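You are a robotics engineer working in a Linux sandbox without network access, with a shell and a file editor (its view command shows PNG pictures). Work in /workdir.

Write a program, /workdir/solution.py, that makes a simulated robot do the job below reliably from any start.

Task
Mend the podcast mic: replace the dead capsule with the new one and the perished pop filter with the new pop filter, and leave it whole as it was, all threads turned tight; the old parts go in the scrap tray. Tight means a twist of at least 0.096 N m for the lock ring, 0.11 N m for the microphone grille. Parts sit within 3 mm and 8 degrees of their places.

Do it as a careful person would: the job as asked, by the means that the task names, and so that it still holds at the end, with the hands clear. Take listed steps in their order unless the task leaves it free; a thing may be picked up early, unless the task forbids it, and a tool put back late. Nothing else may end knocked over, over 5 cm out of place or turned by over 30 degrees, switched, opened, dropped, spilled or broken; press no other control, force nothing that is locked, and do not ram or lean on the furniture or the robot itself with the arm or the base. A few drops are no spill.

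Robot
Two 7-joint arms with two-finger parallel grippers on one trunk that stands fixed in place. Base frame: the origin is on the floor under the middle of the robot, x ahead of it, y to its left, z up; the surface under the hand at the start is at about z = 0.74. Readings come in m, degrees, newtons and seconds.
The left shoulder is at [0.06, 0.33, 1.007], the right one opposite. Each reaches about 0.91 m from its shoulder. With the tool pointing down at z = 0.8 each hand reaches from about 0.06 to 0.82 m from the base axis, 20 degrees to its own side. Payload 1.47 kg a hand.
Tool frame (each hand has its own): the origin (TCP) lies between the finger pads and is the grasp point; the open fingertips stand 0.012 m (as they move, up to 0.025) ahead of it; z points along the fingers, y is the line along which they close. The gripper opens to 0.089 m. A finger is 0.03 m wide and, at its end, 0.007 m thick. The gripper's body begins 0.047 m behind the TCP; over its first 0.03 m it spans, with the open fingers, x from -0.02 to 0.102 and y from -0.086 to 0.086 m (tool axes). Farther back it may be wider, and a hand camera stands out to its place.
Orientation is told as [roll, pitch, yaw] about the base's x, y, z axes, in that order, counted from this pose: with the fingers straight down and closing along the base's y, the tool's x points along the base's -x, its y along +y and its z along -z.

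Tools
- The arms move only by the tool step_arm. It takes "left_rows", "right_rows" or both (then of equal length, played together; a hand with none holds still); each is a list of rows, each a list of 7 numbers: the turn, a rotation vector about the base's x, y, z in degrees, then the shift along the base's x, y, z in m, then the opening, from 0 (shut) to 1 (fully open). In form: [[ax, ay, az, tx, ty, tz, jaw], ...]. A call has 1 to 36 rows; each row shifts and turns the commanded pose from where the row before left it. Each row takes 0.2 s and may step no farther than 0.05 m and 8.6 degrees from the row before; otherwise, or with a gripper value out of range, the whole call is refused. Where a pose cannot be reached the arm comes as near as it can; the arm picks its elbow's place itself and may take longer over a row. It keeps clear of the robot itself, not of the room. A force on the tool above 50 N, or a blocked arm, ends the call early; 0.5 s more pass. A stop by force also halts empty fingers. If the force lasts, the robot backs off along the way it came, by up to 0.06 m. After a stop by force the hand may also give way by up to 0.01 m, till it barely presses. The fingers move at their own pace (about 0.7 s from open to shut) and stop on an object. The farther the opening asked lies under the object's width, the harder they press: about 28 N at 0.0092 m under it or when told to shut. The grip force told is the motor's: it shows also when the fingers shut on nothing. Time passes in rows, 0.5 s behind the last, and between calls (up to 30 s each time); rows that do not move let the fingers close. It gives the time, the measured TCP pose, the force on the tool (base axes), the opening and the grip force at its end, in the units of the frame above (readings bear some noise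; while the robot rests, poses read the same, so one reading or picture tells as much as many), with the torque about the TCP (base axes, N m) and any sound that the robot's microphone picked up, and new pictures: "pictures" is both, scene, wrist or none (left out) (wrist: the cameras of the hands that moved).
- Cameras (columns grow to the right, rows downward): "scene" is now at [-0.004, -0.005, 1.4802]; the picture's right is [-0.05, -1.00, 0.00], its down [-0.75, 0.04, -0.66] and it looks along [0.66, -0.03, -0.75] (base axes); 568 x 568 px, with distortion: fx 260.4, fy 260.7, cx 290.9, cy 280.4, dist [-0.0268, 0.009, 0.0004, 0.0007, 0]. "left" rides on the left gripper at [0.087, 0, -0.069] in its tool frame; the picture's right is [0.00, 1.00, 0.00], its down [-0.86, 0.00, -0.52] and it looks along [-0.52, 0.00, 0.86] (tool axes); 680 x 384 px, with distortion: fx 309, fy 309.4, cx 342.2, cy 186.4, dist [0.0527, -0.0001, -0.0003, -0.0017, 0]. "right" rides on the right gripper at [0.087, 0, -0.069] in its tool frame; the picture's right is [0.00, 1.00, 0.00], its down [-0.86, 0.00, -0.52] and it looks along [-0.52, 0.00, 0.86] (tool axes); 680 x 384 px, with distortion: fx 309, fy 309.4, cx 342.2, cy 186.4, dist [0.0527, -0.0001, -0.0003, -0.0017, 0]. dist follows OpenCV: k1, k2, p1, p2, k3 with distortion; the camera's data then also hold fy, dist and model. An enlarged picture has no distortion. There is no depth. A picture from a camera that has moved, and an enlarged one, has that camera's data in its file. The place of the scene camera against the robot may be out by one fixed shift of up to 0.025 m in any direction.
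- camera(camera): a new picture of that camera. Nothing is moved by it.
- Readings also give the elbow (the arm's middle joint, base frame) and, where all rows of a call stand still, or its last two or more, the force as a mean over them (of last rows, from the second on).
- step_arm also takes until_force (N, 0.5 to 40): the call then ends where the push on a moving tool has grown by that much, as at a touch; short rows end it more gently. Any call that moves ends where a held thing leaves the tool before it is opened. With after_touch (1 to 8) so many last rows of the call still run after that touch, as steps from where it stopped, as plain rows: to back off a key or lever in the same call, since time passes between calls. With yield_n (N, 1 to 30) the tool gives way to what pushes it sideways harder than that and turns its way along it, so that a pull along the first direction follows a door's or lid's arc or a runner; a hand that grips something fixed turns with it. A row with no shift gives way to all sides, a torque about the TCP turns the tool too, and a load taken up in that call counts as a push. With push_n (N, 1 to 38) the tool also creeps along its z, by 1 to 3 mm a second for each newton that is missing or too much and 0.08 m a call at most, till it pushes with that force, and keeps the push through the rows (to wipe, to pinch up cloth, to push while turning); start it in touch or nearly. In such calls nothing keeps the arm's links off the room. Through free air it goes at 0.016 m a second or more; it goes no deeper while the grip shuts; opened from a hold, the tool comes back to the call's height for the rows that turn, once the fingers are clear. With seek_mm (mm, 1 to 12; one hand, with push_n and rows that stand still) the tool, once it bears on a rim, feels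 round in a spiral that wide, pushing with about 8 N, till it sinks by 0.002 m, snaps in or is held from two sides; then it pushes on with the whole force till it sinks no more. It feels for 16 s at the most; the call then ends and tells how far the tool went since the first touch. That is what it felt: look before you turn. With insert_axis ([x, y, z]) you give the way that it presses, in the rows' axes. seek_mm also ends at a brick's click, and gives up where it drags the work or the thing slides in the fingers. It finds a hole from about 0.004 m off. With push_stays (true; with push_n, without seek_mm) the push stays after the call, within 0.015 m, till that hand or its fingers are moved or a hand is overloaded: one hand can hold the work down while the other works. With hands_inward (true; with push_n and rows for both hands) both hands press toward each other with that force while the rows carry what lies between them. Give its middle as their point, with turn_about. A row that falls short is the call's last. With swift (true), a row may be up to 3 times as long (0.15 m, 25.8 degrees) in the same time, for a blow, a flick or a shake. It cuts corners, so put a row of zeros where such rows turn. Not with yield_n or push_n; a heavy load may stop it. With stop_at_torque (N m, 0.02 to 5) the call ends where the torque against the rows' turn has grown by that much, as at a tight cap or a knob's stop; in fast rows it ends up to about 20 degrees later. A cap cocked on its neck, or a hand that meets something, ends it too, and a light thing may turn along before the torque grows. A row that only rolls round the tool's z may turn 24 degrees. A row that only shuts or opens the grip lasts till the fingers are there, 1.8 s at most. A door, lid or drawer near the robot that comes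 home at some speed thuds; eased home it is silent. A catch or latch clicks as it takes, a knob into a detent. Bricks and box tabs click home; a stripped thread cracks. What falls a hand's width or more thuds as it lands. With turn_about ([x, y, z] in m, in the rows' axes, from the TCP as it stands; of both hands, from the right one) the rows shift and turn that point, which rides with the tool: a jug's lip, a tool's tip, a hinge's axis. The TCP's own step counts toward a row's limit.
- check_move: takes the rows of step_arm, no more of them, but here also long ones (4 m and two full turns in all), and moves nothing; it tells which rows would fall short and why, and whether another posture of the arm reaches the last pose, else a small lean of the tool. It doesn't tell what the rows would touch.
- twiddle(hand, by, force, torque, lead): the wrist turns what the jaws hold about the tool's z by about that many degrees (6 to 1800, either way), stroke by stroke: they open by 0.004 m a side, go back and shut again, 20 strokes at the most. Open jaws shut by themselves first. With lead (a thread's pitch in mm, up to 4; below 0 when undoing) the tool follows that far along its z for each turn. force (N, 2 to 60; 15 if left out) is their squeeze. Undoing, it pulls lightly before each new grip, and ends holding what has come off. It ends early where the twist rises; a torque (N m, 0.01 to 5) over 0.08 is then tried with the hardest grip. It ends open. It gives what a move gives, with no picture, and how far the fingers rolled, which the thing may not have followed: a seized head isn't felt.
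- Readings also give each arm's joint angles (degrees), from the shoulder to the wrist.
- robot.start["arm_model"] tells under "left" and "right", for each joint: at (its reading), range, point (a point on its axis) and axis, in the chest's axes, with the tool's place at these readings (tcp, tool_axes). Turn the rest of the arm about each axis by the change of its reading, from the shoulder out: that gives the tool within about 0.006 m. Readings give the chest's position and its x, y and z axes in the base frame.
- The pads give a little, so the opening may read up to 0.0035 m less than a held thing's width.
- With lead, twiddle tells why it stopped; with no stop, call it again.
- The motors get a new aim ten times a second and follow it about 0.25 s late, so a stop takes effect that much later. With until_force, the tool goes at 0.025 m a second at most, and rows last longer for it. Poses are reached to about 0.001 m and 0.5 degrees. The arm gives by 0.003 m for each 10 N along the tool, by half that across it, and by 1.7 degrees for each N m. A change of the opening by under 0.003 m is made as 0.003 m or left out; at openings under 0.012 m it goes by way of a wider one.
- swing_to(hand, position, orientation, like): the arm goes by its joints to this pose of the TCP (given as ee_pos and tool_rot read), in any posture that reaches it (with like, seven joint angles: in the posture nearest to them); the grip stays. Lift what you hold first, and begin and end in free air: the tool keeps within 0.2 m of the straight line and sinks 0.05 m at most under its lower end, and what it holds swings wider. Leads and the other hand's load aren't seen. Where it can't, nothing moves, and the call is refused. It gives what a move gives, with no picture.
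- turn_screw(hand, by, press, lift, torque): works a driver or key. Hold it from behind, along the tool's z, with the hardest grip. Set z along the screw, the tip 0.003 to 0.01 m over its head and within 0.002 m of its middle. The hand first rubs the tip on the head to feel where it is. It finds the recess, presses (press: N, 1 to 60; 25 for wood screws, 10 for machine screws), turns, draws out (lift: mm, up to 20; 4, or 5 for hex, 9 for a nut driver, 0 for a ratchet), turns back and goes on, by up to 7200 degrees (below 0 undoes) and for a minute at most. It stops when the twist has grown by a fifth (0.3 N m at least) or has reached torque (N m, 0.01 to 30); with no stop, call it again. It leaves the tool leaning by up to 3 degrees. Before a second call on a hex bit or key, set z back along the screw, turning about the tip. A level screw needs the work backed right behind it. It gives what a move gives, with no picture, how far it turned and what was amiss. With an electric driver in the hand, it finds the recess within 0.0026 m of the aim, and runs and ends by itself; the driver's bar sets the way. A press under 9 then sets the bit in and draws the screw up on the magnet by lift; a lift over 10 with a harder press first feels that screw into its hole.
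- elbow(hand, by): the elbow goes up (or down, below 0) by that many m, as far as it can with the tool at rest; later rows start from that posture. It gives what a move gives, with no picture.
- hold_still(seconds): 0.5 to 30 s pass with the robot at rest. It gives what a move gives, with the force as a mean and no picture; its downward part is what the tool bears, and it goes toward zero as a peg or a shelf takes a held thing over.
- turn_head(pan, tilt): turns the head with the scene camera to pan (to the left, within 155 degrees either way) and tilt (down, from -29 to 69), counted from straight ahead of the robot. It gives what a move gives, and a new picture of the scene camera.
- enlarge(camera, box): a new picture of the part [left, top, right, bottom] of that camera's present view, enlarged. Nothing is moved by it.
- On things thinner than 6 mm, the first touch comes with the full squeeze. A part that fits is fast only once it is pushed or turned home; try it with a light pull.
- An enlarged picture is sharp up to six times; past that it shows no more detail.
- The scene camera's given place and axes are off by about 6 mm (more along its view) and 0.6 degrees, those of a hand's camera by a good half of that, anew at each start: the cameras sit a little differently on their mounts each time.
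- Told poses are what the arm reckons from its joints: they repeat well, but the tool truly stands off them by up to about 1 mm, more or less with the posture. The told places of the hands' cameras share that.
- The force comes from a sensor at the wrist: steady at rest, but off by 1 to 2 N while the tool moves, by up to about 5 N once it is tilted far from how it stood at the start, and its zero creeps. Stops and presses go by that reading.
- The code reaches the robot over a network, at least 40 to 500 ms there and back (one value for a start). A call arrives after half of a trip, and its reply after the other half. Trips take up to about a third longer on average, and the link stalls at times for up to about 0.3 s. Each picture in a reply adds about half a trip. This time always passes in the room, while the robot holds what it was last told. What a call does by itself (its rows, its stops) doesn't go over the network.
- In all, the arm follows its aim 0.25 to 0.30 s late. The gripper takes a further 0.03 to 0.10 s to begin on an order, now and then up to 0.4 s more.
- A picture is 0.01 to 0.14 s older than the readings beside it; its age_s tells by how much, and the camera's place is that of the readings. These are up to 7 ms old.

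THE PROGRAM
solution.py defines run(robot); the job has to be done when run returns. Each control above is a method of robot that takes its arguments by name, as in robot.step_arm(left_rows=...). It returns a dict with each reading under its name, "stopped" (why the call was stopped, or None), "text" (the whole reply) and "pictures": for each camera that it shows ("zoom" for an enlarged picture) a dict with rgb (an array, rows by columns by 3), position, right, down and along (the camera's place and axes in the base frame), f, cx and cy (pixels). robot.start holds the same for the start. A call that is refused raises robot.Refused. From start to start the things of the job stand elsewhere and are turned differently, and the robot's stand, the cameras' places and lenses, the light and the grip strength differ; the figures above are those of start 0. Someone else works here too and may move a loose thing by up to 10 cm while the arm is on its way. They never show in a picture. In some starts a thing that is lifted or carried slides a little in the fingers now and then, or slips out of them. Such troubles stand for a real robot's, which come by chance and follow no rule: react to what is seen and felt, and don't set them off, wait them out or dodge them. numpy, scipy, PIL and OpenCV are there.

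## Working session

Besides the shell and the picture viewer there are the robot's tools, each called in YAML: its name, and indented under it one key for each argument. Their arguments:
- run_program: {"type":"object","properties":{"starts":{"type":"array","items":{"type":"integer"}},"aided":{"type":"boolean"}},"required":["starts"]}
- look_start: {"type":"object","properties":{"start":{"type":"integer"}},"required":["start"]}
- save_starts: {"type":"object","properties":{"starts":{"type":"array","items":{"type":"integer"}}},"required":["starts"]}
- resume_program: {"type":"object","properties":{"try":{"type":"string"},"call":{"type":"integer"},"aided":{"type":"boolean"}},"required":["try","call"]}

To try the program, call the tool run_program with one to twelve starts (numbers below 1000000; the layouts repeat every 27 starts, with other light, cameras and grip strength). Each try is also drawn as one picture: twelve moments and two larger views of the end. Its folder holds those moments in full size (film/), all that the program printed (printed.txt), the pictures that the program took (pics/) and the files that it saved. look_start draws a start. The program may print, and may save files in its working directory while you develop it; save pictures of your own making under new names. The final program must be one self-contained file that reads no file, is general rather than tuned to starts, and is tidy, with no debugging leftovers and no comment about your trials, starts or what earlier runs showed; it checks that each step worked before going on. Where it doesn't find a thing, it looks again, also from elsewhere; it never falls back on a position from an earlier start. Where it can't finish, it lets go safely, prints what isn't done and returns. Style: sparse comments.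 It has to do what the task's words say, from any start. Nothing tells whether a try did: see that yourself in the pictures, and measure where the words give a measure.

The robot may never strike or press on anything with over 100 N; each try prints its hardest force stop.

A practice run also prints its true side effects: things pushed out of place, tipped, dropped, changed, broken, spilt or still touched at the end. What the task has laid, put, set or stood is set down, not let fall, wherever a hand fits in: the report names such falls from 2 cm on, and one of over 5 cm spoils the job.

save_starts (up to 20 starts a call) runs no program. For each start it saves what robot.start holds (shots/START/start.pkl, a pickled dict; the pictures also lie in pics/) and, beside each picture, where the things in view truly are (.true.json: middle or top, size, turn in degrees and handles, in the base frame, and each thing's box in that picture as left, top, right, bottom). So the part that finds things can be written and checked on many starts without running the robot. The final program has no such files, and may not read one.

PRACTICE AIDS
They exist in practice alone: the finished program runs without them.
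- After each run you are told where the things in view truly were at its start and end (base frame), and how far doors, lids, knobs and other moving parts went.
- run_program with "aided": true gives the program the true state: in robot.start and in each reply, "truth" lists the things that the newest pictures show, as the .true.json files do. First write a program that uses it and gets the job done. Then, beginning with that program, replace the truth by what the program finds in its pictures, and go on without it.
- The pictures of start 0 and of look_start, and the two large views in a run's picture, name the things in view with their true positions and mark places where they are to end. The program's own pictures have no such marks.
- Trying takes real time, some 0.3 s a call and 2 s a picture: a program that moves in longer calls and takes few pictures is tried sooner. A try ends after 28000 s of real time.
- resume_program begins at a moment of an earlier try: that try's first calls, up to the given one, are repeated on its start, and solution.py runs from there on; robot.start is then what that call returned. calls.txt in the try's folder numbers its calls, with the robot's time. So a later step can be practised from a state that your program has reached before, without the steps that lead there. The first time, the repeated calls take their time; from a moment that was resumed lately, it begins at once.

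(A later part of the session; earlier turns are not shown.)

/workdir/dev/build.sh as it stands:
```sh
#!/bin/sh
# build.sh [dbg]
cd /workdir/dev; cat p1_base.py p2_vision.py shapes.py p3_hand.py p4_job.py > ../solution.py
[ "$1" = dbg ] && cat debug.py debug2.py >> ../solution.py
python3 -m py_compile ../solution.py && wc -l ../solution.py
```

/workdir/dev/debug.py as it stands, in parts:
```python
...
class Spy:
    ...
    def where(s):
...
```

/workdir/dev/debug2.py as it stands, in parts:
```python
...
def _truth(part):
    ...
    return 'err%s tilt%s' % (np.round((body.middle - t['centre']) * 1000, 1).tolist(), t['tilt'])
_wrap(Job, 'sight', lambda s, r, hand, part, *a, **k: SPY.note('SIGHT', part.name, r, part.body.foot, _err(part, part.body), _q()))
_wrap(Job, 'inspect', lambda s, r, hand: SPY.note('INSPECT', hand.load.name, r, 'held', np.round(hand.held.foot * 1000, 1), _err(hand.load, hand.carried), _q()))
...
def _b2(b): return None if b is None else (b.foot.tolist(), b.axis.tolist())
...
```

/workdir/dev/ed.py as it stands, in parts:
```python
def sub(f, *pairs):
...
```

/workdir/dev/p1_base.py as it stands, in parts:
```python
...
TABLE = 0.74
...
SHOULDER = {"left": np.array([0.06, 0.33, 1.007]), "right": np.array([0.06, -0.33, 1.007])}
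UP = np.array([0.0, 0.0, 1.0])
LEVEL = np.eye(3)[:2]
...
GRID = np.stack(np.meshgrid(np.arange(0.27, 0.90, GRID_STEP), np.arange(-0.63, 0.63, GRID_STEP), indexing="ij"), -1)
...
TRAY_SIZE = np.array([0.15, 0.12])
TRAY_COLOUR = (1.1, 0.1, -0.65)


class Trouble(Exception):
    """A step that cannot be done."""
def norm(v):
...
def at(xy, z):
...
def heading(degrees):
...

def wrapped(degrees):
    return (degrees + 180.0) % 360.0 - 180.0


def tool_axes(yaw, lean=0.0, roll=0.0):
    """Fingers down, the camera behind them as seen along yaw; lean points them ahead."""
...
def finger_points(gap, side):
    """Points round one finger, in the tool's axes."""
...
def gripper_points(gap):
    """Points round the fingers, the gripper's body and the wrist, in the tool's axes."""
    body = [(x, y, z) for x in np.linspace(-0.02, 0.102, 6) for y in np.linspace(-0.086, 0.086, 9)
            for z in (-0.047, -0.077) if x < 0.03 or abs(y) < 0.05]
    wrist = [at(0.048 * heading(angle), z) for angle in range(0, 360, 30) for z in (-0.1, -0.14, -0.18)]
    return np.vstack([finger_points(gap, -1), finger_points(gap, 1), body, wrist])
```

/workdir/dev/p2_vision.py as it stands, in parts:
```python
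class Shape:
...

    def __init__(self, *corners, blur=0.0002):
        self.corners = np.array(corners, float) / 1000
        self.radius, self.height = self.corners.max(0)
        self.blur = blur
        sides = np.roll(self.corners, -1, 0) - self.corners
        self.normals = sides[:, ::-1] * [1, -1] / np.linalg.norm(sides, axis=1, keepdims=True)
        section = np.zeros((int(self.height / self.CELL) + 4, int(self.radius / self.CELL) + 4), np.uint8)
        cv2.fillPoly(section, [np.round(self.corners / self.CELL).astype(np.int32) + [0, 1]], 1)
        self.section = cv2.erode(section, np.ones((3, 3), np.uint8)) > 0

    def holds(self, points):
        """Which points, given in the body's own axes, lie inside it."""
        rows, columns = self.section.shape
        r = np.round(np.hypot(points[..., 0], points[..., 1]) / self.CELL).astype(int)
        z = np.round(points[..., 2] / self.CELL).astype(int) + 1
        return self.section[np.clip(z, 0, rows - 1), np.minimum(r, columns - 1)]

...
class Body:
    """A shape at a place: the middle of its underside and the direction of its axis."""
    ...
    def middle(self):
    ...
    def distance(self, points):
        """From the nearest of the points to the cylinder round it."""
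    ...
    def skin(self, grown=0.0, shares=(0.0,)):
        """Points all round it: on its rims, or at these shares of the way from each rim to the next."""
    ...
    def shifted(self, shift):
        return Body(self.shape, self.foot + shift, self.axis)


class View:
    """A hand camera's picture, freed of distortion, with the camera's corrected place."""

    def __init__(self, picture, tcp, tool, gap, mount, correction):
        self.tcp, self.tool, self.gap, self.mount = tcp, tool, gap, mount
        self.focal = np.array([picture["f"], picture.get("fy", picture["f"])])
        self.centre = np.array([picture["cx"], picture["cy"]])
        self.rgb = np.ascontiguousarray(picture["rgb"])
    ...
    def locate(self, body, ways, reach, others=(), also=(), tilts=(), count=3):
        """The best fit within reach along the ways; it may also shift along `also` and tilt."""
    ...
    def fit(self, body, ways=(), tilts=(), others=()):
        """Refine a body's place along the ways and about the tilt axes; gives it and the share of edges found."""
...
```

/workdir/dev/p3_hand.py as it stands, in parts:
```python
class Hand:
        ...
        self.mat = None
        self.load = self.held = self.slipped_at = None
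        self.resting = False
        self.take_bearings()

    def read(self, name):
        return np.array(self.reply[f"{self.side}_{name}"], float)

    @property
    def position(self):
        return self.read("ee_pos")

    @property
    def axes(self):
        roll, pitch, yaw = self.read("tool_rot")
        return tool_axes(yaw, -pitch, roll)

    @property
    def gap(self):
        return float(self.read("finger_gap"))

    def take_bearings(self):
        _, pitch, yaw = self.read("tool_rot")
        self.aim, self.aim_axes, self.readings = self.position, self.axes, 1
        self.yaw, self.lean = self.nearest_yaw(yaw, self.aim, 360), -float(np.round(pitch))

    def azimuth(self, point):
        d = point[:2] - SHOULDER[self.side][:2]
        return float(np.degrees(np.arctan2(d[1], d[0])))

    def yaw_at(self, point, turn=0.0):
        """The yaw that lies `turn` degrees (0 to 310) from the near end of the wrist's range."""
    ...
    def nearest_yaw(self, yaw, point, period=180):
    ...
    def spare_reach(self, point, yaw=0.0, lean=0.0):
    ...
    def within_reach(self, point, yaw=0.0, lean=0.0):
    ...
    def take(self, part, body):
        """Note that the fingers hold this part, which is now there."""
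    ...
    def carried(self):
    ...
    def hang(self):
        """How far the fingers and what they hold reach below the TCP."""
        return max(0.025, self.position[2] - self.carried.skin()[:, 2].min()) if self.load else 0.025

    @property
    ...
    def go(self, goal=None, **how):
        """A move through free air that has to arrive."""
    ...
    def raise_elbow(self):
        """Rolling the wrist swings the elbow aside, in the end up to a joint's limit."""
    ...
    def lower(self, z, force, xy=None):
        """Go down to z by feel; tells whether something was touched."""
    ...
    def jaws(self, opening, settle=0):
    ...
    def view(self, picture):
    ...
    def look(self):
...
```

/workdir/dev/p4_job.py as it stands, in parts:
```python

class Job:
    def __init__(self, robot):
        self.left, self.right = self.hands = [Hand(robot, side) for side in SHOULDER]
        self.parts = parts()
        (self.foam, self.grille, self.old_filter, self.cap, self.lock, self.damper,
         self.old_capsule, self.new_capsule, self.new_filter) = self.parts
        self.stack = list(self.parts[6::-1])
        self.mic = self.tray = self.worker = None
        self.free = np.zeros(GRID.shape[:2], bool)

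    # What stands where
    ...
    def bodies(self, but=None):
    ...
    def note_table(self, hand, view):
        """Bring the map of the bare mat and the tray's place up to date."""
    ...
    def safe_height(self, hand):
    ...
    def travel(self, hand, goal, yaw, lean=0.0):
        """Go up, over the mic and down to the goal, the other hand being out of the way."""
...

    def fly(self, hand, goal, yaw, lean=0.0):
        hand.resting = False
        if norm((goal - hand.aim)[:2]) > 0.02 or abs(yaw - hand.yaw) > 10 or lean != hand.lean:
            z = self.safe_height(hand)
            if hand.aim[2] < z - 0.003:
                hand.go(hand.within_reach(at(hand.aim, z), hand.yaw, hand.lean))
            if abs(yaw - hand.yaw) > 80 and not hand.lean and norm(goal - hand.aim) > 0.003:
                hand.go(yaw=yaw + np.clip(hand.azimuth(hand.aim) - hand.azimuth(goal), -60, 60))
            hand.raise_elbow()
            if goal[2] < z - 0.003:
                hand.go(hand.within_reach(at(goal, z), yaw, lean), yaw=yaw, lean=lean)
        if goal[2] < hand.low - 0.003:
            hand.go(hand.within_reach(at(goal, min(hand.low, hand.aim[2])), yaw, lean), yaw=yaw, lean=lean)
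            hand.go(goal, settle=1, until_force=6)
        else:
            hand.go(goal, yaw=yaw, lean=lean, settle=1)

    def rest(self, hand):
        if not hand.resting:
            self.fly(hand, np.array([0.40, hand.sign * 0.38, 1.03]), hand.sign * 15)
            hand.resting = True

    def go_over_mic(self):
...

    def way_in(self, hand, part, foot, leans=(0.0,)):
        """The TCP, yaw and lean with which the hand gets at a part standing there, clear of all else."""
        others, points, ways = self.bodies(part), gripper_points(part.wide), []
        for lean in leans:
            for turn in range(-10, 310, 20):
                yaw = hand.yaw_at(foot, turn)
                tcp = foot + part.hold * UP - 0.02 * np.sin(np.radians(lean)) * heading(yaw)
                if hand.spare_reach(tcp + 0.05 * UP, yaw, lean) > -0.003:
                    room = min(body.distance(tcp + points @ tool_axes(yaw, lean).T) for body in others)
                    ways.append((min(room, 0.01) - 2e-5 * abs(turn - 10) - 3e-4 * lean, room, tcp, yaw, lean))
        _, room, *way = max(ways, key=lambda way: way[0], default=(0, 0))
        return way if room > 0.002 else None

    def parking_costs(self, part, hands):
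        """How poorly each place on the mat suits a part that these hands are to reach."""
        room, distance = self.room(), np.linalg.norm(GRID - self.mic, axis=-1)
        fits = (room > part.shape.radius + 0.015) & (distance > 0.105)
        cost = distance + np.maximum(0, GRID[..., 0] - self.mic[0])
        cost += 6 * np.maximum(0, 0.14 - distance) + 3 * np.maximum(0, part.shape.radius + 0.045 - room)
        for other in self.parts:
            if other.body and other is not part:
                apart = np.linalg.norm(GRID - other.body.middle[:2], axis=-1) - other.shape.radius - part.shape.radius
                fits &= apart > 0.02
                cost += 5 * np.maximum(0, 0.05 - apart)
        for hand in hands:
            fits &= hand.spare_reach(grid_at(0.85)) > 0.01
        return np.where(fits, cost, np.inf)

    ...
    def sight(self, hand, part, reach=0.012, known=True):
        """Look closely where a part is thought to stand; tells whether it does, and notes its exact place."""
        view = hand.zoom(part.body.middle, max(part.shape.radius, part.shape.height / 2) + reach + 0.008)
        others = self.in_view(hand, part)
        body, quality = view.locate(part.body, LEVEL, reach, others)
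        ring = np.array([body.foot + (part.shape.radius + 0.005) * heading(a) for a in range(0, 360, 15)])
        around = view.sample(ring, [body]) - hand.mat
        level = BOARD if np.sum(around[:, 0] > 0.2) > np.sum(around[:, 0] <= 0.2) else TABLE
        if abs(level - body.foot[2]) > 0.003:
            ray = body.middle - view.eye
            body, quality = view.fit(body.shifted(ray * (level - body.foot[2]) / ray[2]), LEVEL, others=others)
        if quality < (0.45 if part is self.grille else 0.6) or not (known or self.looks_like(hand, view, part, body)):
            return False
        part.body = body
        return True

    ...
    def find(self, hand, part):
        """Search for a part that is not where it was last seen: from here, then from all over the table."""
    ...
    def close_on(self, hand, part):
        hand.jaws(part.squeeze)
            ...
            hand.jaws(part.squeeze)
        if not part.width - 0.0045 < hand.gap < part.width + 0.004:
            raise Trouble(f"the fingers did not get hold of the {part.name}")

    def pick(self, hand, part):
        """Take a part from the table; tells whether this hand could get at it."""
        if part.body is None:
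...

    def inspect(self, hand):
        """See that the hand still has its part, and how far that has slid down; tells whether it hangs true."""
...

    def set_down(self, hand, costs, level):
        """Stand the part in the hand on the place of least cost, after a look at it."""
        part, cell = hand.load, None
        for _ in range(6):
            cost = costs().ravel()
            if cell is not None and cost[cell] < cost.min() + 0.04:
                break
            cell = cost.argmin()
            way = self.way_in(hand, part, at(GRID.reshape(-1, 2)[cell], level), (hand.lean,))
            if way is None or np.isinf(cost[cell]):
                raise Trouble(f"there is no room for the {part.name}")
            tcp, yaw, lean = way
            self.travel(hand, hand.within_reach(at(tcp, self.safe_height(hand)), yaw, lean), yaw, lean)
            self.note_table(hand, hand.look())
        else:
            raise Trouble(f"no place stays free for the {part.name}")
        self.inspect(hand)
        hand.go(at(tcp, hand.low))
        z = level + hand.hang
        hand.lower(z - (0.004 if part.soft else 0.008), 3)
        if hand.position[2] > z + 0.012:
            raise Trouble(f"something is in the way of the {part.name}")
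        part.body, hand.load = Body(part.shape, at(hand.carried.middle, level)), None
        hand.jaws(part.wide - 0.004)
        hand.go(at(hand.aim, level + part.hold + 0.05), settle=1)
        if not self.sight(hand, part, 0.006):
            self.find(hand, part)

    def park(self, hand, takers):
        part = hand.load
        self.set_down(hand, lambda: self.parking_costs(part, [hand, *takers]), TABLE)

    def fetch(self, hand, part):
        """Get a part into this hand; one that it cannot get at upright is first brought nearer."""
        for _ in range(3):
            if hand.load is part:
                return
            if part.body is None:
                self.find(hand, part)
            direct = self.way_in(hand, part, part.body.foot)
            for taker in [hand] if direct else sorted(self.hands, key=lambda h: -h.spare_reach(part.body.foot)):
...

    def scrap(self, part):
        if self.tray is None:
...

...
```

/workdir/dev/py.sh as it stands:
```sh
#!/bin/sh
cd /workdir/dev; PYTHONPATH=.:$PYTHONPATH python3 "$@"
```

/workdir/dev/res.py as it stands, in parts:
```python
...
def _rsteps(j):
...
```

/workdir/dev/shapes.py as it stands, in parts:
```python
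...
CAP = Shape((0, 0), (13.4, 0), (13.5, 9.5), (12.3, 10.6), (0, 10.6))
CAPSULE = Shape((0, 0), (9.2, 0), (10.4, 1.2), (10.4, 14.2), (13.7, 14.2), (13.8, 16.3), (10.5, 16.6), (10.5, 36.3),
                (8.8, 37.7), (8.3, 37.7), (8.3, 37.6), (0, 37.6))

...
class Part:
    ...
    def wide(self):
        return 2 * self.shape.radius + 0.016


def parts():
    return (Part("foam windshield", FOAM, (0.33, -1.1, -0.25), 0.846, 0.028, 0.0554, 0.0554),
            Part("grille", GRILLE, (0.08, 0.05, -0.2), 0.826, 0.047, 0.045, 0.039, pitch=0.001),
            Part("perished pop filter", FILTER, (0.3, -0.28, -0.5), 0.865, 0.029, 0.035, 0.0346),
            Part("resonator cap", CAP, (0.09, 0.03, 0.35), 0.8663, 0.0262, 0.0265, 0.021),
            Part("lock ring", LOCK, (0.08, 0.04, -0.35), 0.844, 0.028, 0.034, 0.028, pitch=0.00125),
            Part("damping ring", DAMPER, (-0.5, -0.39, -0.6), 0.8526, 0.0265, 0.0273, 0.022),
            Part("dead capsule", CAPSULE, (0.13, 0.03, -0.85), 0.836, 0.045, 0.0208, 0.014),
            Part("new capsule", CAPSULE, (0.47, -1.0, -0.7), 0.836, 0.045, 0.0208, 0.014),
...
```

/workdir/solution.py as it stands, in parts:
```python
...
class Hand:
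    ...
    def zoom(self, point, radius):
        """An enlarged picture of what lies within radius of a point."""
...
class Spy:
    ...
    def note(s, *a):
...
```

```bash
cd /workdir/dev; mkdir -p bak1; cp p*.py shapes.py bak1/; cat ed.py; cat > /tmp/e.py <<'EOF'
from ed import sub
sub('p1_base.py', '''TRAY_COLOUR = (1.1, 0.1, -0.65)
''', '''TRAY_COLOUR = (1.1, 0.1, -0.65)
AHEAD, BACK = 25.0, -60.0  # the farthest the hand can lean close over the table
''', '''for z in (-0.1, -0.14, -0.18)]
''', '''for z in (-0.1, -0.14, -0.18)]
    wrist += [at(radius * heading(angle), -0.25) for angle in range(0, 360, 20) for radius in (0.06, 0.12)]
''')
sub('p2_vision.py', '''    def __init__(self, *corners, blur=0.0002):''', '''    def __init__(self, *corners, blur=0.0002, lying=90):''',
'''        self.blur = blur
''', '''        self.blur, self.lying = blur, lying
''',
'''    def holds(self, points):
        return self.shape.holds((points - self.foot) @ self.axes)
''', '''    @property
    def bottom(self):
        return self.skin()[:, 2].min()

    @property
    def posture(self):
        return "upright" if self.tilt < 45 else "lying" if self.tilt < 135 else "flipped"

    def holds(self, points):
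        return self.shape.holds((points - self.foot) @ self.axes)
''',
'''        return Body(self.shape, self.foot + shift, self.axis)

''', '''        return Body(self.shape, self.foot + shift, self.axis)


def at_rest(shape, xy, level, axis=UP):
    """A body with its middle over xy, in the posture of rest that is nearest to this axis."""
    tilt = np.radians(min((0, shape.lying, 180), key=lambda tilt: abs(np.cos(np.radians(tilt)) - axis[2])))
    body = Body(shape, np.zeros(3), np.sin(tilt) * heading(bearing(axis)) + np.cos(tilt) * UP)
    return body.shifted(at(xy[:2] - body.middle[:2], level - body.bottom))

''')
sub('p1_base.py', '''def wrapped(degrees):''', '''def bearing(direction):
    return float(np.degrees(np.arctan2(direction[1], direction[0])))


def wrapped(degrees):''')
sub('shapes.py', '''(8.3, 37.6), (0, 37.6))''', '''(8.3, 37.6), (0, 37.6), lying=99)''')
sub('p3_hand.py', '''        d = point[:2] - SHOULDER[self.side][:2]
        return float(np.degrees(np.arctan2(d[1], d[0])))
''', '''        return bearing(point[:2] - SHOULDER[self.side][:2])
''',
'''        return max(0.025, self.position[2] - self.carried.skin()[:, 2].min()) if self.load else 0.025
''', '''        return max(0.025, self.position[2] - self.carried.bottom) if self.load else 0.025

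    @property
    def setting_lean(self):
        """The lean at which the held part is upright, or else as much nearer to that as it can rest."""
        leans = wrapped(bearing(-self.held.axis[[2, 0]]) + np.array([0, 90, -90, 180]))
        lean = next(lean for lean in leans if BACK - 18 < lean < AHEAD + 8)
        return float(np.clip(5 * round(lean / 5), BACK, AHEAD))
''')
s=open('p4_job.py').read()
def cut(a,b,new):
    global s
    i=s.index(a); j=s.index(b,i); s=s[:i]+new+s[j:]
cut('    def fly(', '    def rest(', '''    def fly(self, hand, goal, yaw, lean=0.0):
        hand.resting = False
        if norm((goal - hand.aim)[:2]) > 0.02 or abs(yaw - hand.yaw) > 10 or lean != hand.lean:
            z = self.safe_height(hand) + 0.025 * (max(abs(lean), abs(hand.lean)) >= AHEAD)
            if hand.aim[2] < z - 0.003:
                hand.go(hand.within_reach(at(hand.aim, z), hand.yaw, hand.lean))
            if abs(hand.lean) >= AHEAD:
                hand.go(hand.within_reach(hand.aim), lean=0.0)
            if abs(yaw - hand.yaw) > 80 and not hand.lean and norm(goal - hand.aim) > 0.003:
                hand.go(yaw=yaw + np.clip(hand.azimuth(hand.aim) - hand.azimuth(goal), -60, 60))
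            hand.raise_elbow()
            if abs(lean) >= AHEAD:
                hand.go(hand.within_reach(hand.within_reach(at(goal, z)), yaw, lean), yaw=yaw, lean=0.0)
            if goal[2] < z - 0.003:
                hand.go(hand.within_reach(at(goal, z), yaw, lean), yaw=yaw, lean=lean)
        if goal[2] < hand.low - 0.003:
            hand.go(hand.within_reach(at(goal, min(hand.low, hand.aim[2])), yaw, lean), yaw=yaw, lean=lean)
            hand.go(goal, settle=1, until_force=6)
        else:
            hand.go(goal, yaw=yaw, lean=lean, settle=1)

''')
cut('    def way_in(', '    def parking_costs(', '''    def best_way(self, hand, part, ways):
        """Of these ways, each (TCP, yaw, lean), the easiest that keeps the hand clear of all else; or None."""
        others, points, rated = self.bodies(part), gripper_points(part.wide), []
        for tcp, yaw, lean in ways:
            turn = abs(yaw - hand.azimuth(tcp))
            wrist_straight = lean == BACK and abs(turn - 180) < 45
            if hand.spare_reach(tcp + 0.05 * UP, yaw, lean) > -0.003 and not wrist_straight:
                room = min(body.distance(tcp + points @ tool_axes(yaw, lean).T) for body in others)
                ease = min(room, 0.01) - 2e-5 * abs(turn - 25) - 3e-4 * abs(lean)
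                rated += [(ease, tcp, yaw, lean)] * (room > 0.002)
        return max(rated, key=lambda way: way[0])[1:] if rated else None

    def way_in(self, hand, part, body, leans):
        """How the hand best gets at a part that rests there."""
        yaws, ways = [hand.yaw_at(body.middle, turn) for turn in range(-10, 310, 20)], []
        if body.posture == "lying":
            ends = sorted(hand.yaw_at(body.middle, turn) for turn in (-15, 315))
            to_foot = bearing(-body.axis) + np.array([0, 180] if leans == (0.0,) else [0])
            yaws = np.clip(hand.nearest_yaw(to_foot, body.middle, 360), *ends)
        for lean in leans:
            for yaw in yaws:
                ways.append((part.grip(body, yaw, lean), yaw, lean))
        return self.best_way(hand, part, ways)

    def way_down(self, hand, cost, level):
        """The cheapest cell at which the hand can put its part down, and the way to do that."""
        part, lean = hand.load, hand.setting_lean
        for _ in range(60):
            cell = np.unravel_index(cost.argmin(), cost.shape)
            if np.isinf(cost[cell]):
                break
            ways = []
            for yaw in (hand.yaw_at(GRID[cell], turn) for turn in range(-10, 310, 20)):
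                axes = tool_axes(yaw, lean)
                held = Body(part.shape, axes @ hand.held.foot, axes @ hand.held.axis)
                rests = at_rest(part.shape, GRID[cell], level, held.axis)
                if rests.posture == "upright" or self.way_in(hand, part, rests, TIPPING_LEANS[rests.posture]):
                    ways.append((at(GRID[cell] - held.middle[:2], level - held.bottom), yaw, lean))
            way = self.best_way(hand, part, ways)
            if way:
                return cell, way
            cost = np.where(np.linalg.norm(GRID - GRID[cell], axis=-1) < 0.02, np.inf, cost)
        raise Trouble(f"there is no room for the {part.name}")

''')
cut('    def pick(', '    def inspect(', '''    def pick(self, hand, part, leans):
        """Take a part from the table; tells whether the hand could get at it with one of these leans."""
        way = self.way_in(hand, part, part.body, leans)
        if way is None:
            return False
        tcp, yaw, lean = way
        hand.opening, expected = part.wide, part.body
        self.travel(hand, tcp + 0.05 * UP, yaw, lean)
        if not self.sight(hand, part):
            self.find(hand, part)
        if norm(part.body.middle - expected.middle) > 0.012 or part.body.axis @ expected.axis < 0.985:
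            return True
        tcp = part.grip(part.body, yaw, lean)
        if norm(part.body.middle - expected.middle) > 0.002:
            hand.go(at(tcp, hand.aim[2]))
        if hand.lower(tcp[2], 5, tcp) and hand.position[2] > tcp[2] + 0.003 or not self.sight(hand, part, 0.004):
            raise Trouble(f"the fingers are not round the {part.name}")
        tcp = part.grip(part.body, yaw, lean)
        if norm((tcp - hand.position)[:2]) > 0.0012:
            hand.go(tcp)
        self.close_on(hand, part)
        across = hand.axes[:, 1]
        stood, part.body = part.body, None
        hand.take(part, stood.shifted(across * ((hand.position - stood.middle) @ across)))
        hand.go(hand.aim + 0.02 * UP, step=0.007)
        return True

''')
cut('    def set_down(', '    def scrap(', '''    def set_down(self, hand, costs, level):
        """Put the part in the hand on the place of least cost, after a look at it."""
        part, cell, rated = hand.load, None, None
        for _ in range(6):
            cost = costs()
            if cell and cost[cell] < rated + 0.04:
                break
            cell, (tcp, yaw, lean) = self.way_down(hand, cost, level)
            rated, looking = cost[cell], lean * (abs(lean) < AHEAD)
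            self.travel(hand, hand.within_reach(at(tcp, self.safe_height(hand)), yaw, looking), yaw, looking)
            self.note_table(hand, hand.look())
        else:
            raise Trouble(f"no place stays free for the {part.name}")
        if hand.carried.tilt < 3:
            self.inspect(hand)
        if lean != hand.lean:
            self.fly(hand, at(tcp, hand.low), yaw, lean)
        else:
            hand.go(at(tcp, hand.low))
        z = level + hand.hang
        hand.lower(z - (0.004 if part.soft else 0.008), 3)
        if hand.position[2] > z + 0.012:
            raise Trouble(f"something is in the way of the {part.name}")
        part.body, hand.load = at_rest(part.shape, hand.carried.middle, level, hand.carried.axis), None
        hand.jaws(part.wide - 0.004)
        hand.go(hand.aim + 0.05 * UP, settle=1)
        if lean:
            self.fly(hand, at(part.body.middle, hand.low), yaw)
        if not self.sight(hand, part, 0.012 if lean else 0.006, known=not lean):
            self.find(hand, part)

    def park(self, hand, takers):
        part = hand.load
        self.set_down(hand, lambda: self.parking_costs(part, [hand, *takers]), TABLE)

    def fetch(self, hand, part):
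        """Get a part into this hand; one that is tipped or hard to get at is first stood in a better place."""
        for _ in range(9):
            if hand.load is part:
                return
            if part.body is None:
                self.find(hand, part)
            posture = part.body.posture
            takers = sorted(self.hands, key=lambda taker: -taker.spare_reach(part.body.middle))
            plans = [(taker, leans) for leans in (TIPPING_LEANS[posture], (0.0,)) for taker in takers]
            for taker, leans in [(hand, (0.0,))] * (posture == "upright") + plans:
                if self.pick(taker, part, leans):
                    break
            else:
                break
            if taker.load and (taker is not hand or taker.lean or posture != "upright"):
                self.park(taker, [hand])
        part.body = None
        raise Trouble(f"the {part.name} is out of reach")

''')
s=s.replace('''

class Job:''','''
TIPPING_LEANS = {"upright": (0.0, 10.0, 20.0), "lying": (AHEAD,), "flipped": (BACK,)}


class Job:''')
s=s.replace('''        if not part.width - 0.0045 < hand.gap < part.width + 0.004:''','''        widest = part.width if part.body is None or part.body.posture == "upright" else 2 * part.shape.radius
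        if not part.width - 0.0045 < hand.gap < widest + 0.004:''')
s=s.replace('''        body, quality = view.locate(part.body, LEVEL, reach, others)
        ring = np.array([body.foot + (part.shape.radius + 0.005) * heading(a) for a in range(0, 360, 15)])
''','''        tilts = [UP] * (part.body.posture == "lying")
        body, quality = view.locate(part.body, LEVEL, reach, others, tilts=tilts)
        radius = 0.005 + np.linalg.norm((body.skin() - body.middle)[:, :2], axis=1).max()
        ring = np.array([at(body.middle, body.bottom) + radius * heading(a) for a in range(0, 360, 15)])
''').replace('''        if abs(level - body.foot[2]) > 0.003:
            ray = body.middle - view.eye
            body, quality = view.fit(body.shifted(ray * (level - body.foot[2]) / ray[2]), LEVEL, others=others)''','''        if abs(level - body.bottom) > 0.003:
            ray = body.middle - view.eye
            body, quality = view.fit(body.shifted(ray * (level - body.bottom) / ray[2]), LEVEL, tilts, others)''')
open('p4_job.py','w').write(s)
sub('shapes.py', '''        return 2 * self.shape.radius + 0.016
''', '''        return 2 * self.shape.radius + 0.016

    def grip(self, body, yaw, lean):
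        """Where the TCP goes to grip it as it rests; a tipped part so that the fingers allow tipping it on."""
        sunk = -(finger_points(self.width, 1)[:6:2] @ tool_axes(yaw, lean)[2]).min()
        if body.posture == "upright":
            return body.foot + self.hold * UP - 0.02 * np.sin(np.radians(lean)) * heading(yaw)
        if body.posture == "lying":
            return at(body.foot + self.hold * body.axis, max(body.bottom + sunk + 0.0008, body.middle[2] + 0.008))
        return at(body.middle, body.bottom + sunk + 0.0008) + 0.012 * (lean == BACK) * heading(yaw)
''')
EOF
./py.sh /tmp/e.py && ./build.sh dbg; ./py.sh - <<'EOF'
from off import *
print(finger_points(0.027,1)[:6]*1000)
for l in (0,25,-60): print(l, -(finger_points(0.027, 1)[:6:2] @ tool_axes(30, l)[2]).min(), -(finger_points(0.027, 1)@ tool_axes(30, l)[2]).min(), np.sort((gripper_points(.05)@ tool_axes(30, l)[2])[72:])[:5]*1000)
b=at_rest(CAPSULE,np.array([.5,.1]),.74,heading(30)); print(b.foot*1000,b.axis,b.middle*1000,b.tilt,b.bottom)
b=at_rest(CAP,np.array([.5,.1]),.74,-UP); print(b.foot*1000,b.axis,b.middle*1000,b.tilt,b.bottom)
EOF
./py.sh res.py 049_start11; grep "SIGHT.*True" ../runs/049_start11/log.txt | cut -c1-90 | head -24; grep SURVEY ../runs/049_start11/log.txt
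```

```text
def sub(f, *pairs):
    p='/workdir/dev/'+f; s=open(p).read()
    for a,b in zip(pairs[::2],pairs[1::2]):
        assert s.count(a)==1,(s.count(a),a)
        s=s.replace(a,b)
    open(p,'w').write(s)
1421 ../solution.py
[[-16.    13.5   24.82]
 [-16.    21.5   24.82]
 [  0.    13.5   24.82]
 [  0.    21.5   24.82]
 [ 16.    13.5   24.82]
 [ 16.    21.5   24.82]]
0 0.024815599969351794 0.024815599969351794 [47. 47. 47. 47. 47.]
25 0.029252463680061177 0.029252463680061177 [-0.51 -0.51 -0.51 -0.51 -0.51]
-60 0.026264206445226916 0.026264206445226916 [6.18 6.18 6.18 6.18 6.18]
[483.88  90.69 756.18] [ 0.86  0.49 -0.16] [500.   100.   753.23] 99.0 0.74
[500.  100.  750.6] [-0. -0. -1.] [500.  100.  745.3] 180.0 0.74
{2: ('get_ready', []), 30: ('take_off', ['foam windshield']), 47: ('take_off', ['grille']), 79: ('take_off', ['perished pop filter']), 98: ('take_off', ['resonator cap']), 116: ('take_off', ['lock ring']), 149: ('take_off', ['damping ring']), 165: ('take_off', ['dead capsule']), 181: ('scrap', ['dead capsule']), 199: ('scrap', ['perished pop filter']), 217: ('put_on', ['new capsule']), 237: ('put_on', ['damping ring']), 254: ('put_on', ['lock ring']), 343: ('put_on', ['resonator cap']), 362: ('put_on', ['new pop filter']), 380: ('put_on', ['grille']), 417: ('put_on', ['foam windshield'])}
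# SIGHT new capsule True [0.6066, -0.215, 0.746] err[-1.4, 1.0, -0.1] tilt0 q0.58 d[21.2, 
# SIGHT new pop filter True [0.5499, -0.2229, 0.746] err[0.9, 1.1, 0.0] tilt0 q0.95 d[-1.5
# SIGHT foam windshield True [0.4632, 0.0769, 0.74] err[0.2, -0.1, 0.5] tilt0 q0.98 d[-0.4
# SIGHT grille True [0.4621, -0.0388, 0.74] err[0.1, 0.2, 0.5] tilt0 q0.75 d[0.3, 0.1, 0.0
# SIGHT perished pop filter True [0.5345, 0.1441, 0.74] err[-0.5, 0.1, 0.0] tilt0 q0.99 d[
# SIGHT resonator cap True [0.5195, -0.1049, 0.74] err[-0.5, 0.1, 0.3] tilt0 q0.98 d[0.4, 
# SIGHT lock ring True [0.453, 0.1735, 0.74] err[-1.0, -0.5, 0.6] tilt0 q0.85 d[-0.6, 0.1,
# SIGHT damping ring True [0.444, -0.1233, 0.74] err[0.0, -0.3, 0.5] tilt0 q0.99 d[0.1, -0
# SIGHT dead capsule True [0.4437, 0.2541, 0.74] err[-0.3, 0.1, -0.1] tilt0 q0.88 d[-0.7, 
# SIGHT dead capsule True [0.4438, 0.2543, 0.74] err[-0.2, 0.3, -0.1] tilt0 q0.82 d[0.1, 0
# SIGHT dead capsule True [0.4434, 0.2541, 0.74] err[-0.6, 0.1, -0.1] tilt0 q0.87 d[-0.4, 
# SIGHT dead capsule True [0.6277, 0.2401, 0.744] err[0.7, 0.1, -0.1] tilt0 q0.88 d[0.5, 0
# SIGHT perished pop filter True [0.5349, 0.1439, 0.74] err[-0.1, -0.1, 0.0] tilt0 q0.94 d
# SIGHT perished pop filter True [0.535, 0.1444, 0.74] err[-0.0, 0.4, 0.0] tilt0 q0.92 d[0
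# SIGHT perished pop filter True [0.6603, 0.2766, 0.744] err[0.3, 0.6, 0.0] tilt0 q0.97 d[
# SIGHT new capsule True [0.6072, -0.2163, 0.746] err[-0.8, -0.3, -0.1] tilt0 q0.88 d[0.6,
# SIGHT new capsule True [0.6071, -0.2163, 0.746] err[-0.9, -0.3, -0.1] tilt0 q0.87 d[-0.1
# SIGHT damping ring True [0.4439, -0.1236, 0.74] err[-0.1, -0.6, 0.5] tilt0 q0.98 d[-0.1,
# SIGHT damping ring True [0.4438, -0.1234, 0.74] err[-0.2, -0.4, 0.5] tilt0 q0.97 d[-0.1,
# SIGHT lock ring True [0.4535, 0.1735, 0.74] err[-0.5, -0.5, 0.6] tilt0 q0.86 d[0.4, 0.0,
# SIGHT lock ring True [0.4531, 0.1732, 0.74] err[-0.9, -0.8, 0.6] tilt0 q0.88 d[-0.4, -0.
# SIGHT lock ring True [0.5425, 0.1471, 0.74] err[-0.5, 0.1, 0.6] tilt0 q0.87 d[0.4, -0.1,
# SIGHT lock ring True [0.6007, 0.1239, 0.74] err[0.7, -0.1, 0.6] tilt0 q0.84 d[0.7, 3.9, 
# SIGHT lock ring True [0.5993, 0.1241, 0.74] err[-0.7, 0.1, 0.6] tilt0 q0.85 d[-1.3, 0.2,
# SURVEY mic [0.5912, 0.0104] tray 0.0153 [0.6411, 0.2544] [0.4281, 0.9037] [-0.0269, -0.212, 4.6383, 0.0] [-0.0138, -0.2278, 4.6461, 0.0]
```

```bash
cd /workdir/dev; cat > /tmp/e.py <<'EOF'
from ed import sub
sub('shapes.py', 'finger_points(self.width, 1)[:6:2] @', 'finger_points(self.width, 1) @')
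sub('debug2.py', "SPY.note('SIGHT', part.name, r, part.body.foot,", "SPY.note('SIGHT', part.name, r, part.body.posture, round(bearing(part.body.axis)), part.body.middle,")
EOF
./py.sh /tmp/e.py; cat > exp.sh <<'EOF'
#!/bin/sh
# exp.sh RUN CALL <<EOF defining exp(j) : resume state + experiment instead of the steps
cd /workdir/dev; ./build.sh dbg; ./py.sh res.py $1 $2
cat >> ../solution.py <<'E2'
def shots(j, part, tag):
    """pictures of a part from several sides and heights"""
    hand = max(j.hands, key=lambda h: h.spare_reach(part.body.middle)); m = part.body.middle
    for z, turn, reach in ((1.0, 0, .015), (0.83, 20, .012), (0.83, 110, .012), (0.83, 220, .012)):
        j.travel(hand, hand.within_reach(at(m, z)), hand.yaw_at(m, turn))
        if z > .99: hand.look(); SPY.data[-1]['tag'] = 'wide ' + tag + ' ' + part.name
        hand.zoom(m, max(part.shape.radius, part.shape.height / 2) + reach + 0.008)
        SPY.data[-1].update(tag='shot ' + tag + ' ' + part.name, body=_b2(part.body))
    SPY.note('SHOT', tag, part.name, _truth(part) and [_truth(part)[k] for k in ('centre', 'tilt', 'yaw')])
def _xsteps(j):
    _rsteps(j); exp(j); return []
Job.steps = _xsteps
E2
cat >> ../solution.py; python3 -m py_compile ../solution.py
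EOF
chmod +x exp.sh; ./exp.sh 049_start11 217 <<'EOF'
def exp(j):
    for part in (j.cap, j.lock):
        hand = max(j.hands, key=lambda h: h.spare_reach(part.body.middle))
        part.body = at_rest(part.shape, part.body.middle, TABLE, -UP)
        SPY.note('====', part.name)
        print(j.pick(hand, part, (BACK,)), hand.load and hand.setting_lean)
        j.park(hand, [])
        shots(j, part, 'lying')
        hand = max(j.hands, key=lambda h: h.spare_reach(part.body.middle))
        print(j.pick(hand, part, (AHEAD,)), hand.load and hand.setting_lean)
        j.park(hand, [])
        shots(j, part, 'flipped')
EOF
```

```text
1421 ../solution.py
('put_on', ['new capsule'])
```

resume_program:
  try: "049_start11"
  call: 217
  aided: true

```text
start 11: the program ran to its end; ended at 513 s after 60 calls; force stops 0; side effects: none; picture: runs/053_start11/film.png
truly, at the start (base frame, m): podcast mic middle [0.591, 0.016, 0.795], turned -119.0 degrees; new capsule middle [0.608, -0.216, 0.765], turned 121.0 degrees; new pop filter middle [0.549, -0.224, 0.755], turned 132.0 degrees; foam windshield middle [0.591, 0.016, 0.875], turned -119.0 degrees; microphone grille middle [0.591, 0.016, 0.86], turned -119.0 degrees; scrap top [0.642, 0.258, 0.744], turned -115.0 degrees; scrap tray middle [0.642, 0.258, 0.752], turned -115.0 degrees
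truly, at the end (base frame, m): podcast mic middle [0.591, 0.016, 0.795], turned -119.0 degrees; new capsule middle [0.608, -0.216, 0.765], turned 121.0 degrees; damping ring middle [0.444, -0.123, 0.744], turned -113.0 degrees; resonator cap middle [0.544, 0.166, 0.745], turned 49.0 degrees; new pop filter middle [0.549, -0.224, 0.755], turned 132.0 degrees; foam windshield middle [0.463, 0.077, 0.768], turned -118.0 degrees; lock ring middle [0.454, 0.174, 0.75], turned 23.0 degrees; microphone grille middle [0.462, -0.039, 0.773], turned 11.0 degrees; dead capsule middle [0.627, 0.24, 0.763], turned -103.0 degrees; perished pop filter middle [0.66, 0.276, 0.753], turned -99.0 degrees; scrap top [0.642, 0.258, 0.744], turned -115.0 degrees; scrap tray middle [0.642, 0.258, 0.752], turned -115.0 degrees; spares board middle [0.617, -0.292, 0.745], turned -71.0 degrees; microphone leaflet middle [0.923, -0.04, 0.873], turned -89.0 degrees; purple synth plug middle [0.978, 0.228, 0.749], turned -90.0 degrees; valve stand middle [0.65, 0.05, 0.359], turned -90.0 degrees
True 25.0
Traceback (most recent call last):
  File "solution.py", line 1360, in run
    _run(SPY)
    ~~~~^^^^^
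  File "solution.py", line 1295, in run
    steps = job.steps()
  File "solution.py", line 1448, in _xsteps
    _rsteps(j); exp(j); return []
                ~~~^^^
  File "solution.py", line 1459, in exp
    print(j.pick(hand, part, (AHEAD,)), hand.load and hand.setting_lean)
          ~~~~~~^^^^^^^^^^^^^^^^^^^^^^
  File "solution.py", line 1010, in pick
    raise Trouble(f"the fingers are not round the {part.name}")
<run_path>.Trouble: the fingers are not round the resonator cap

t 513 calls 61 cpu 6
```

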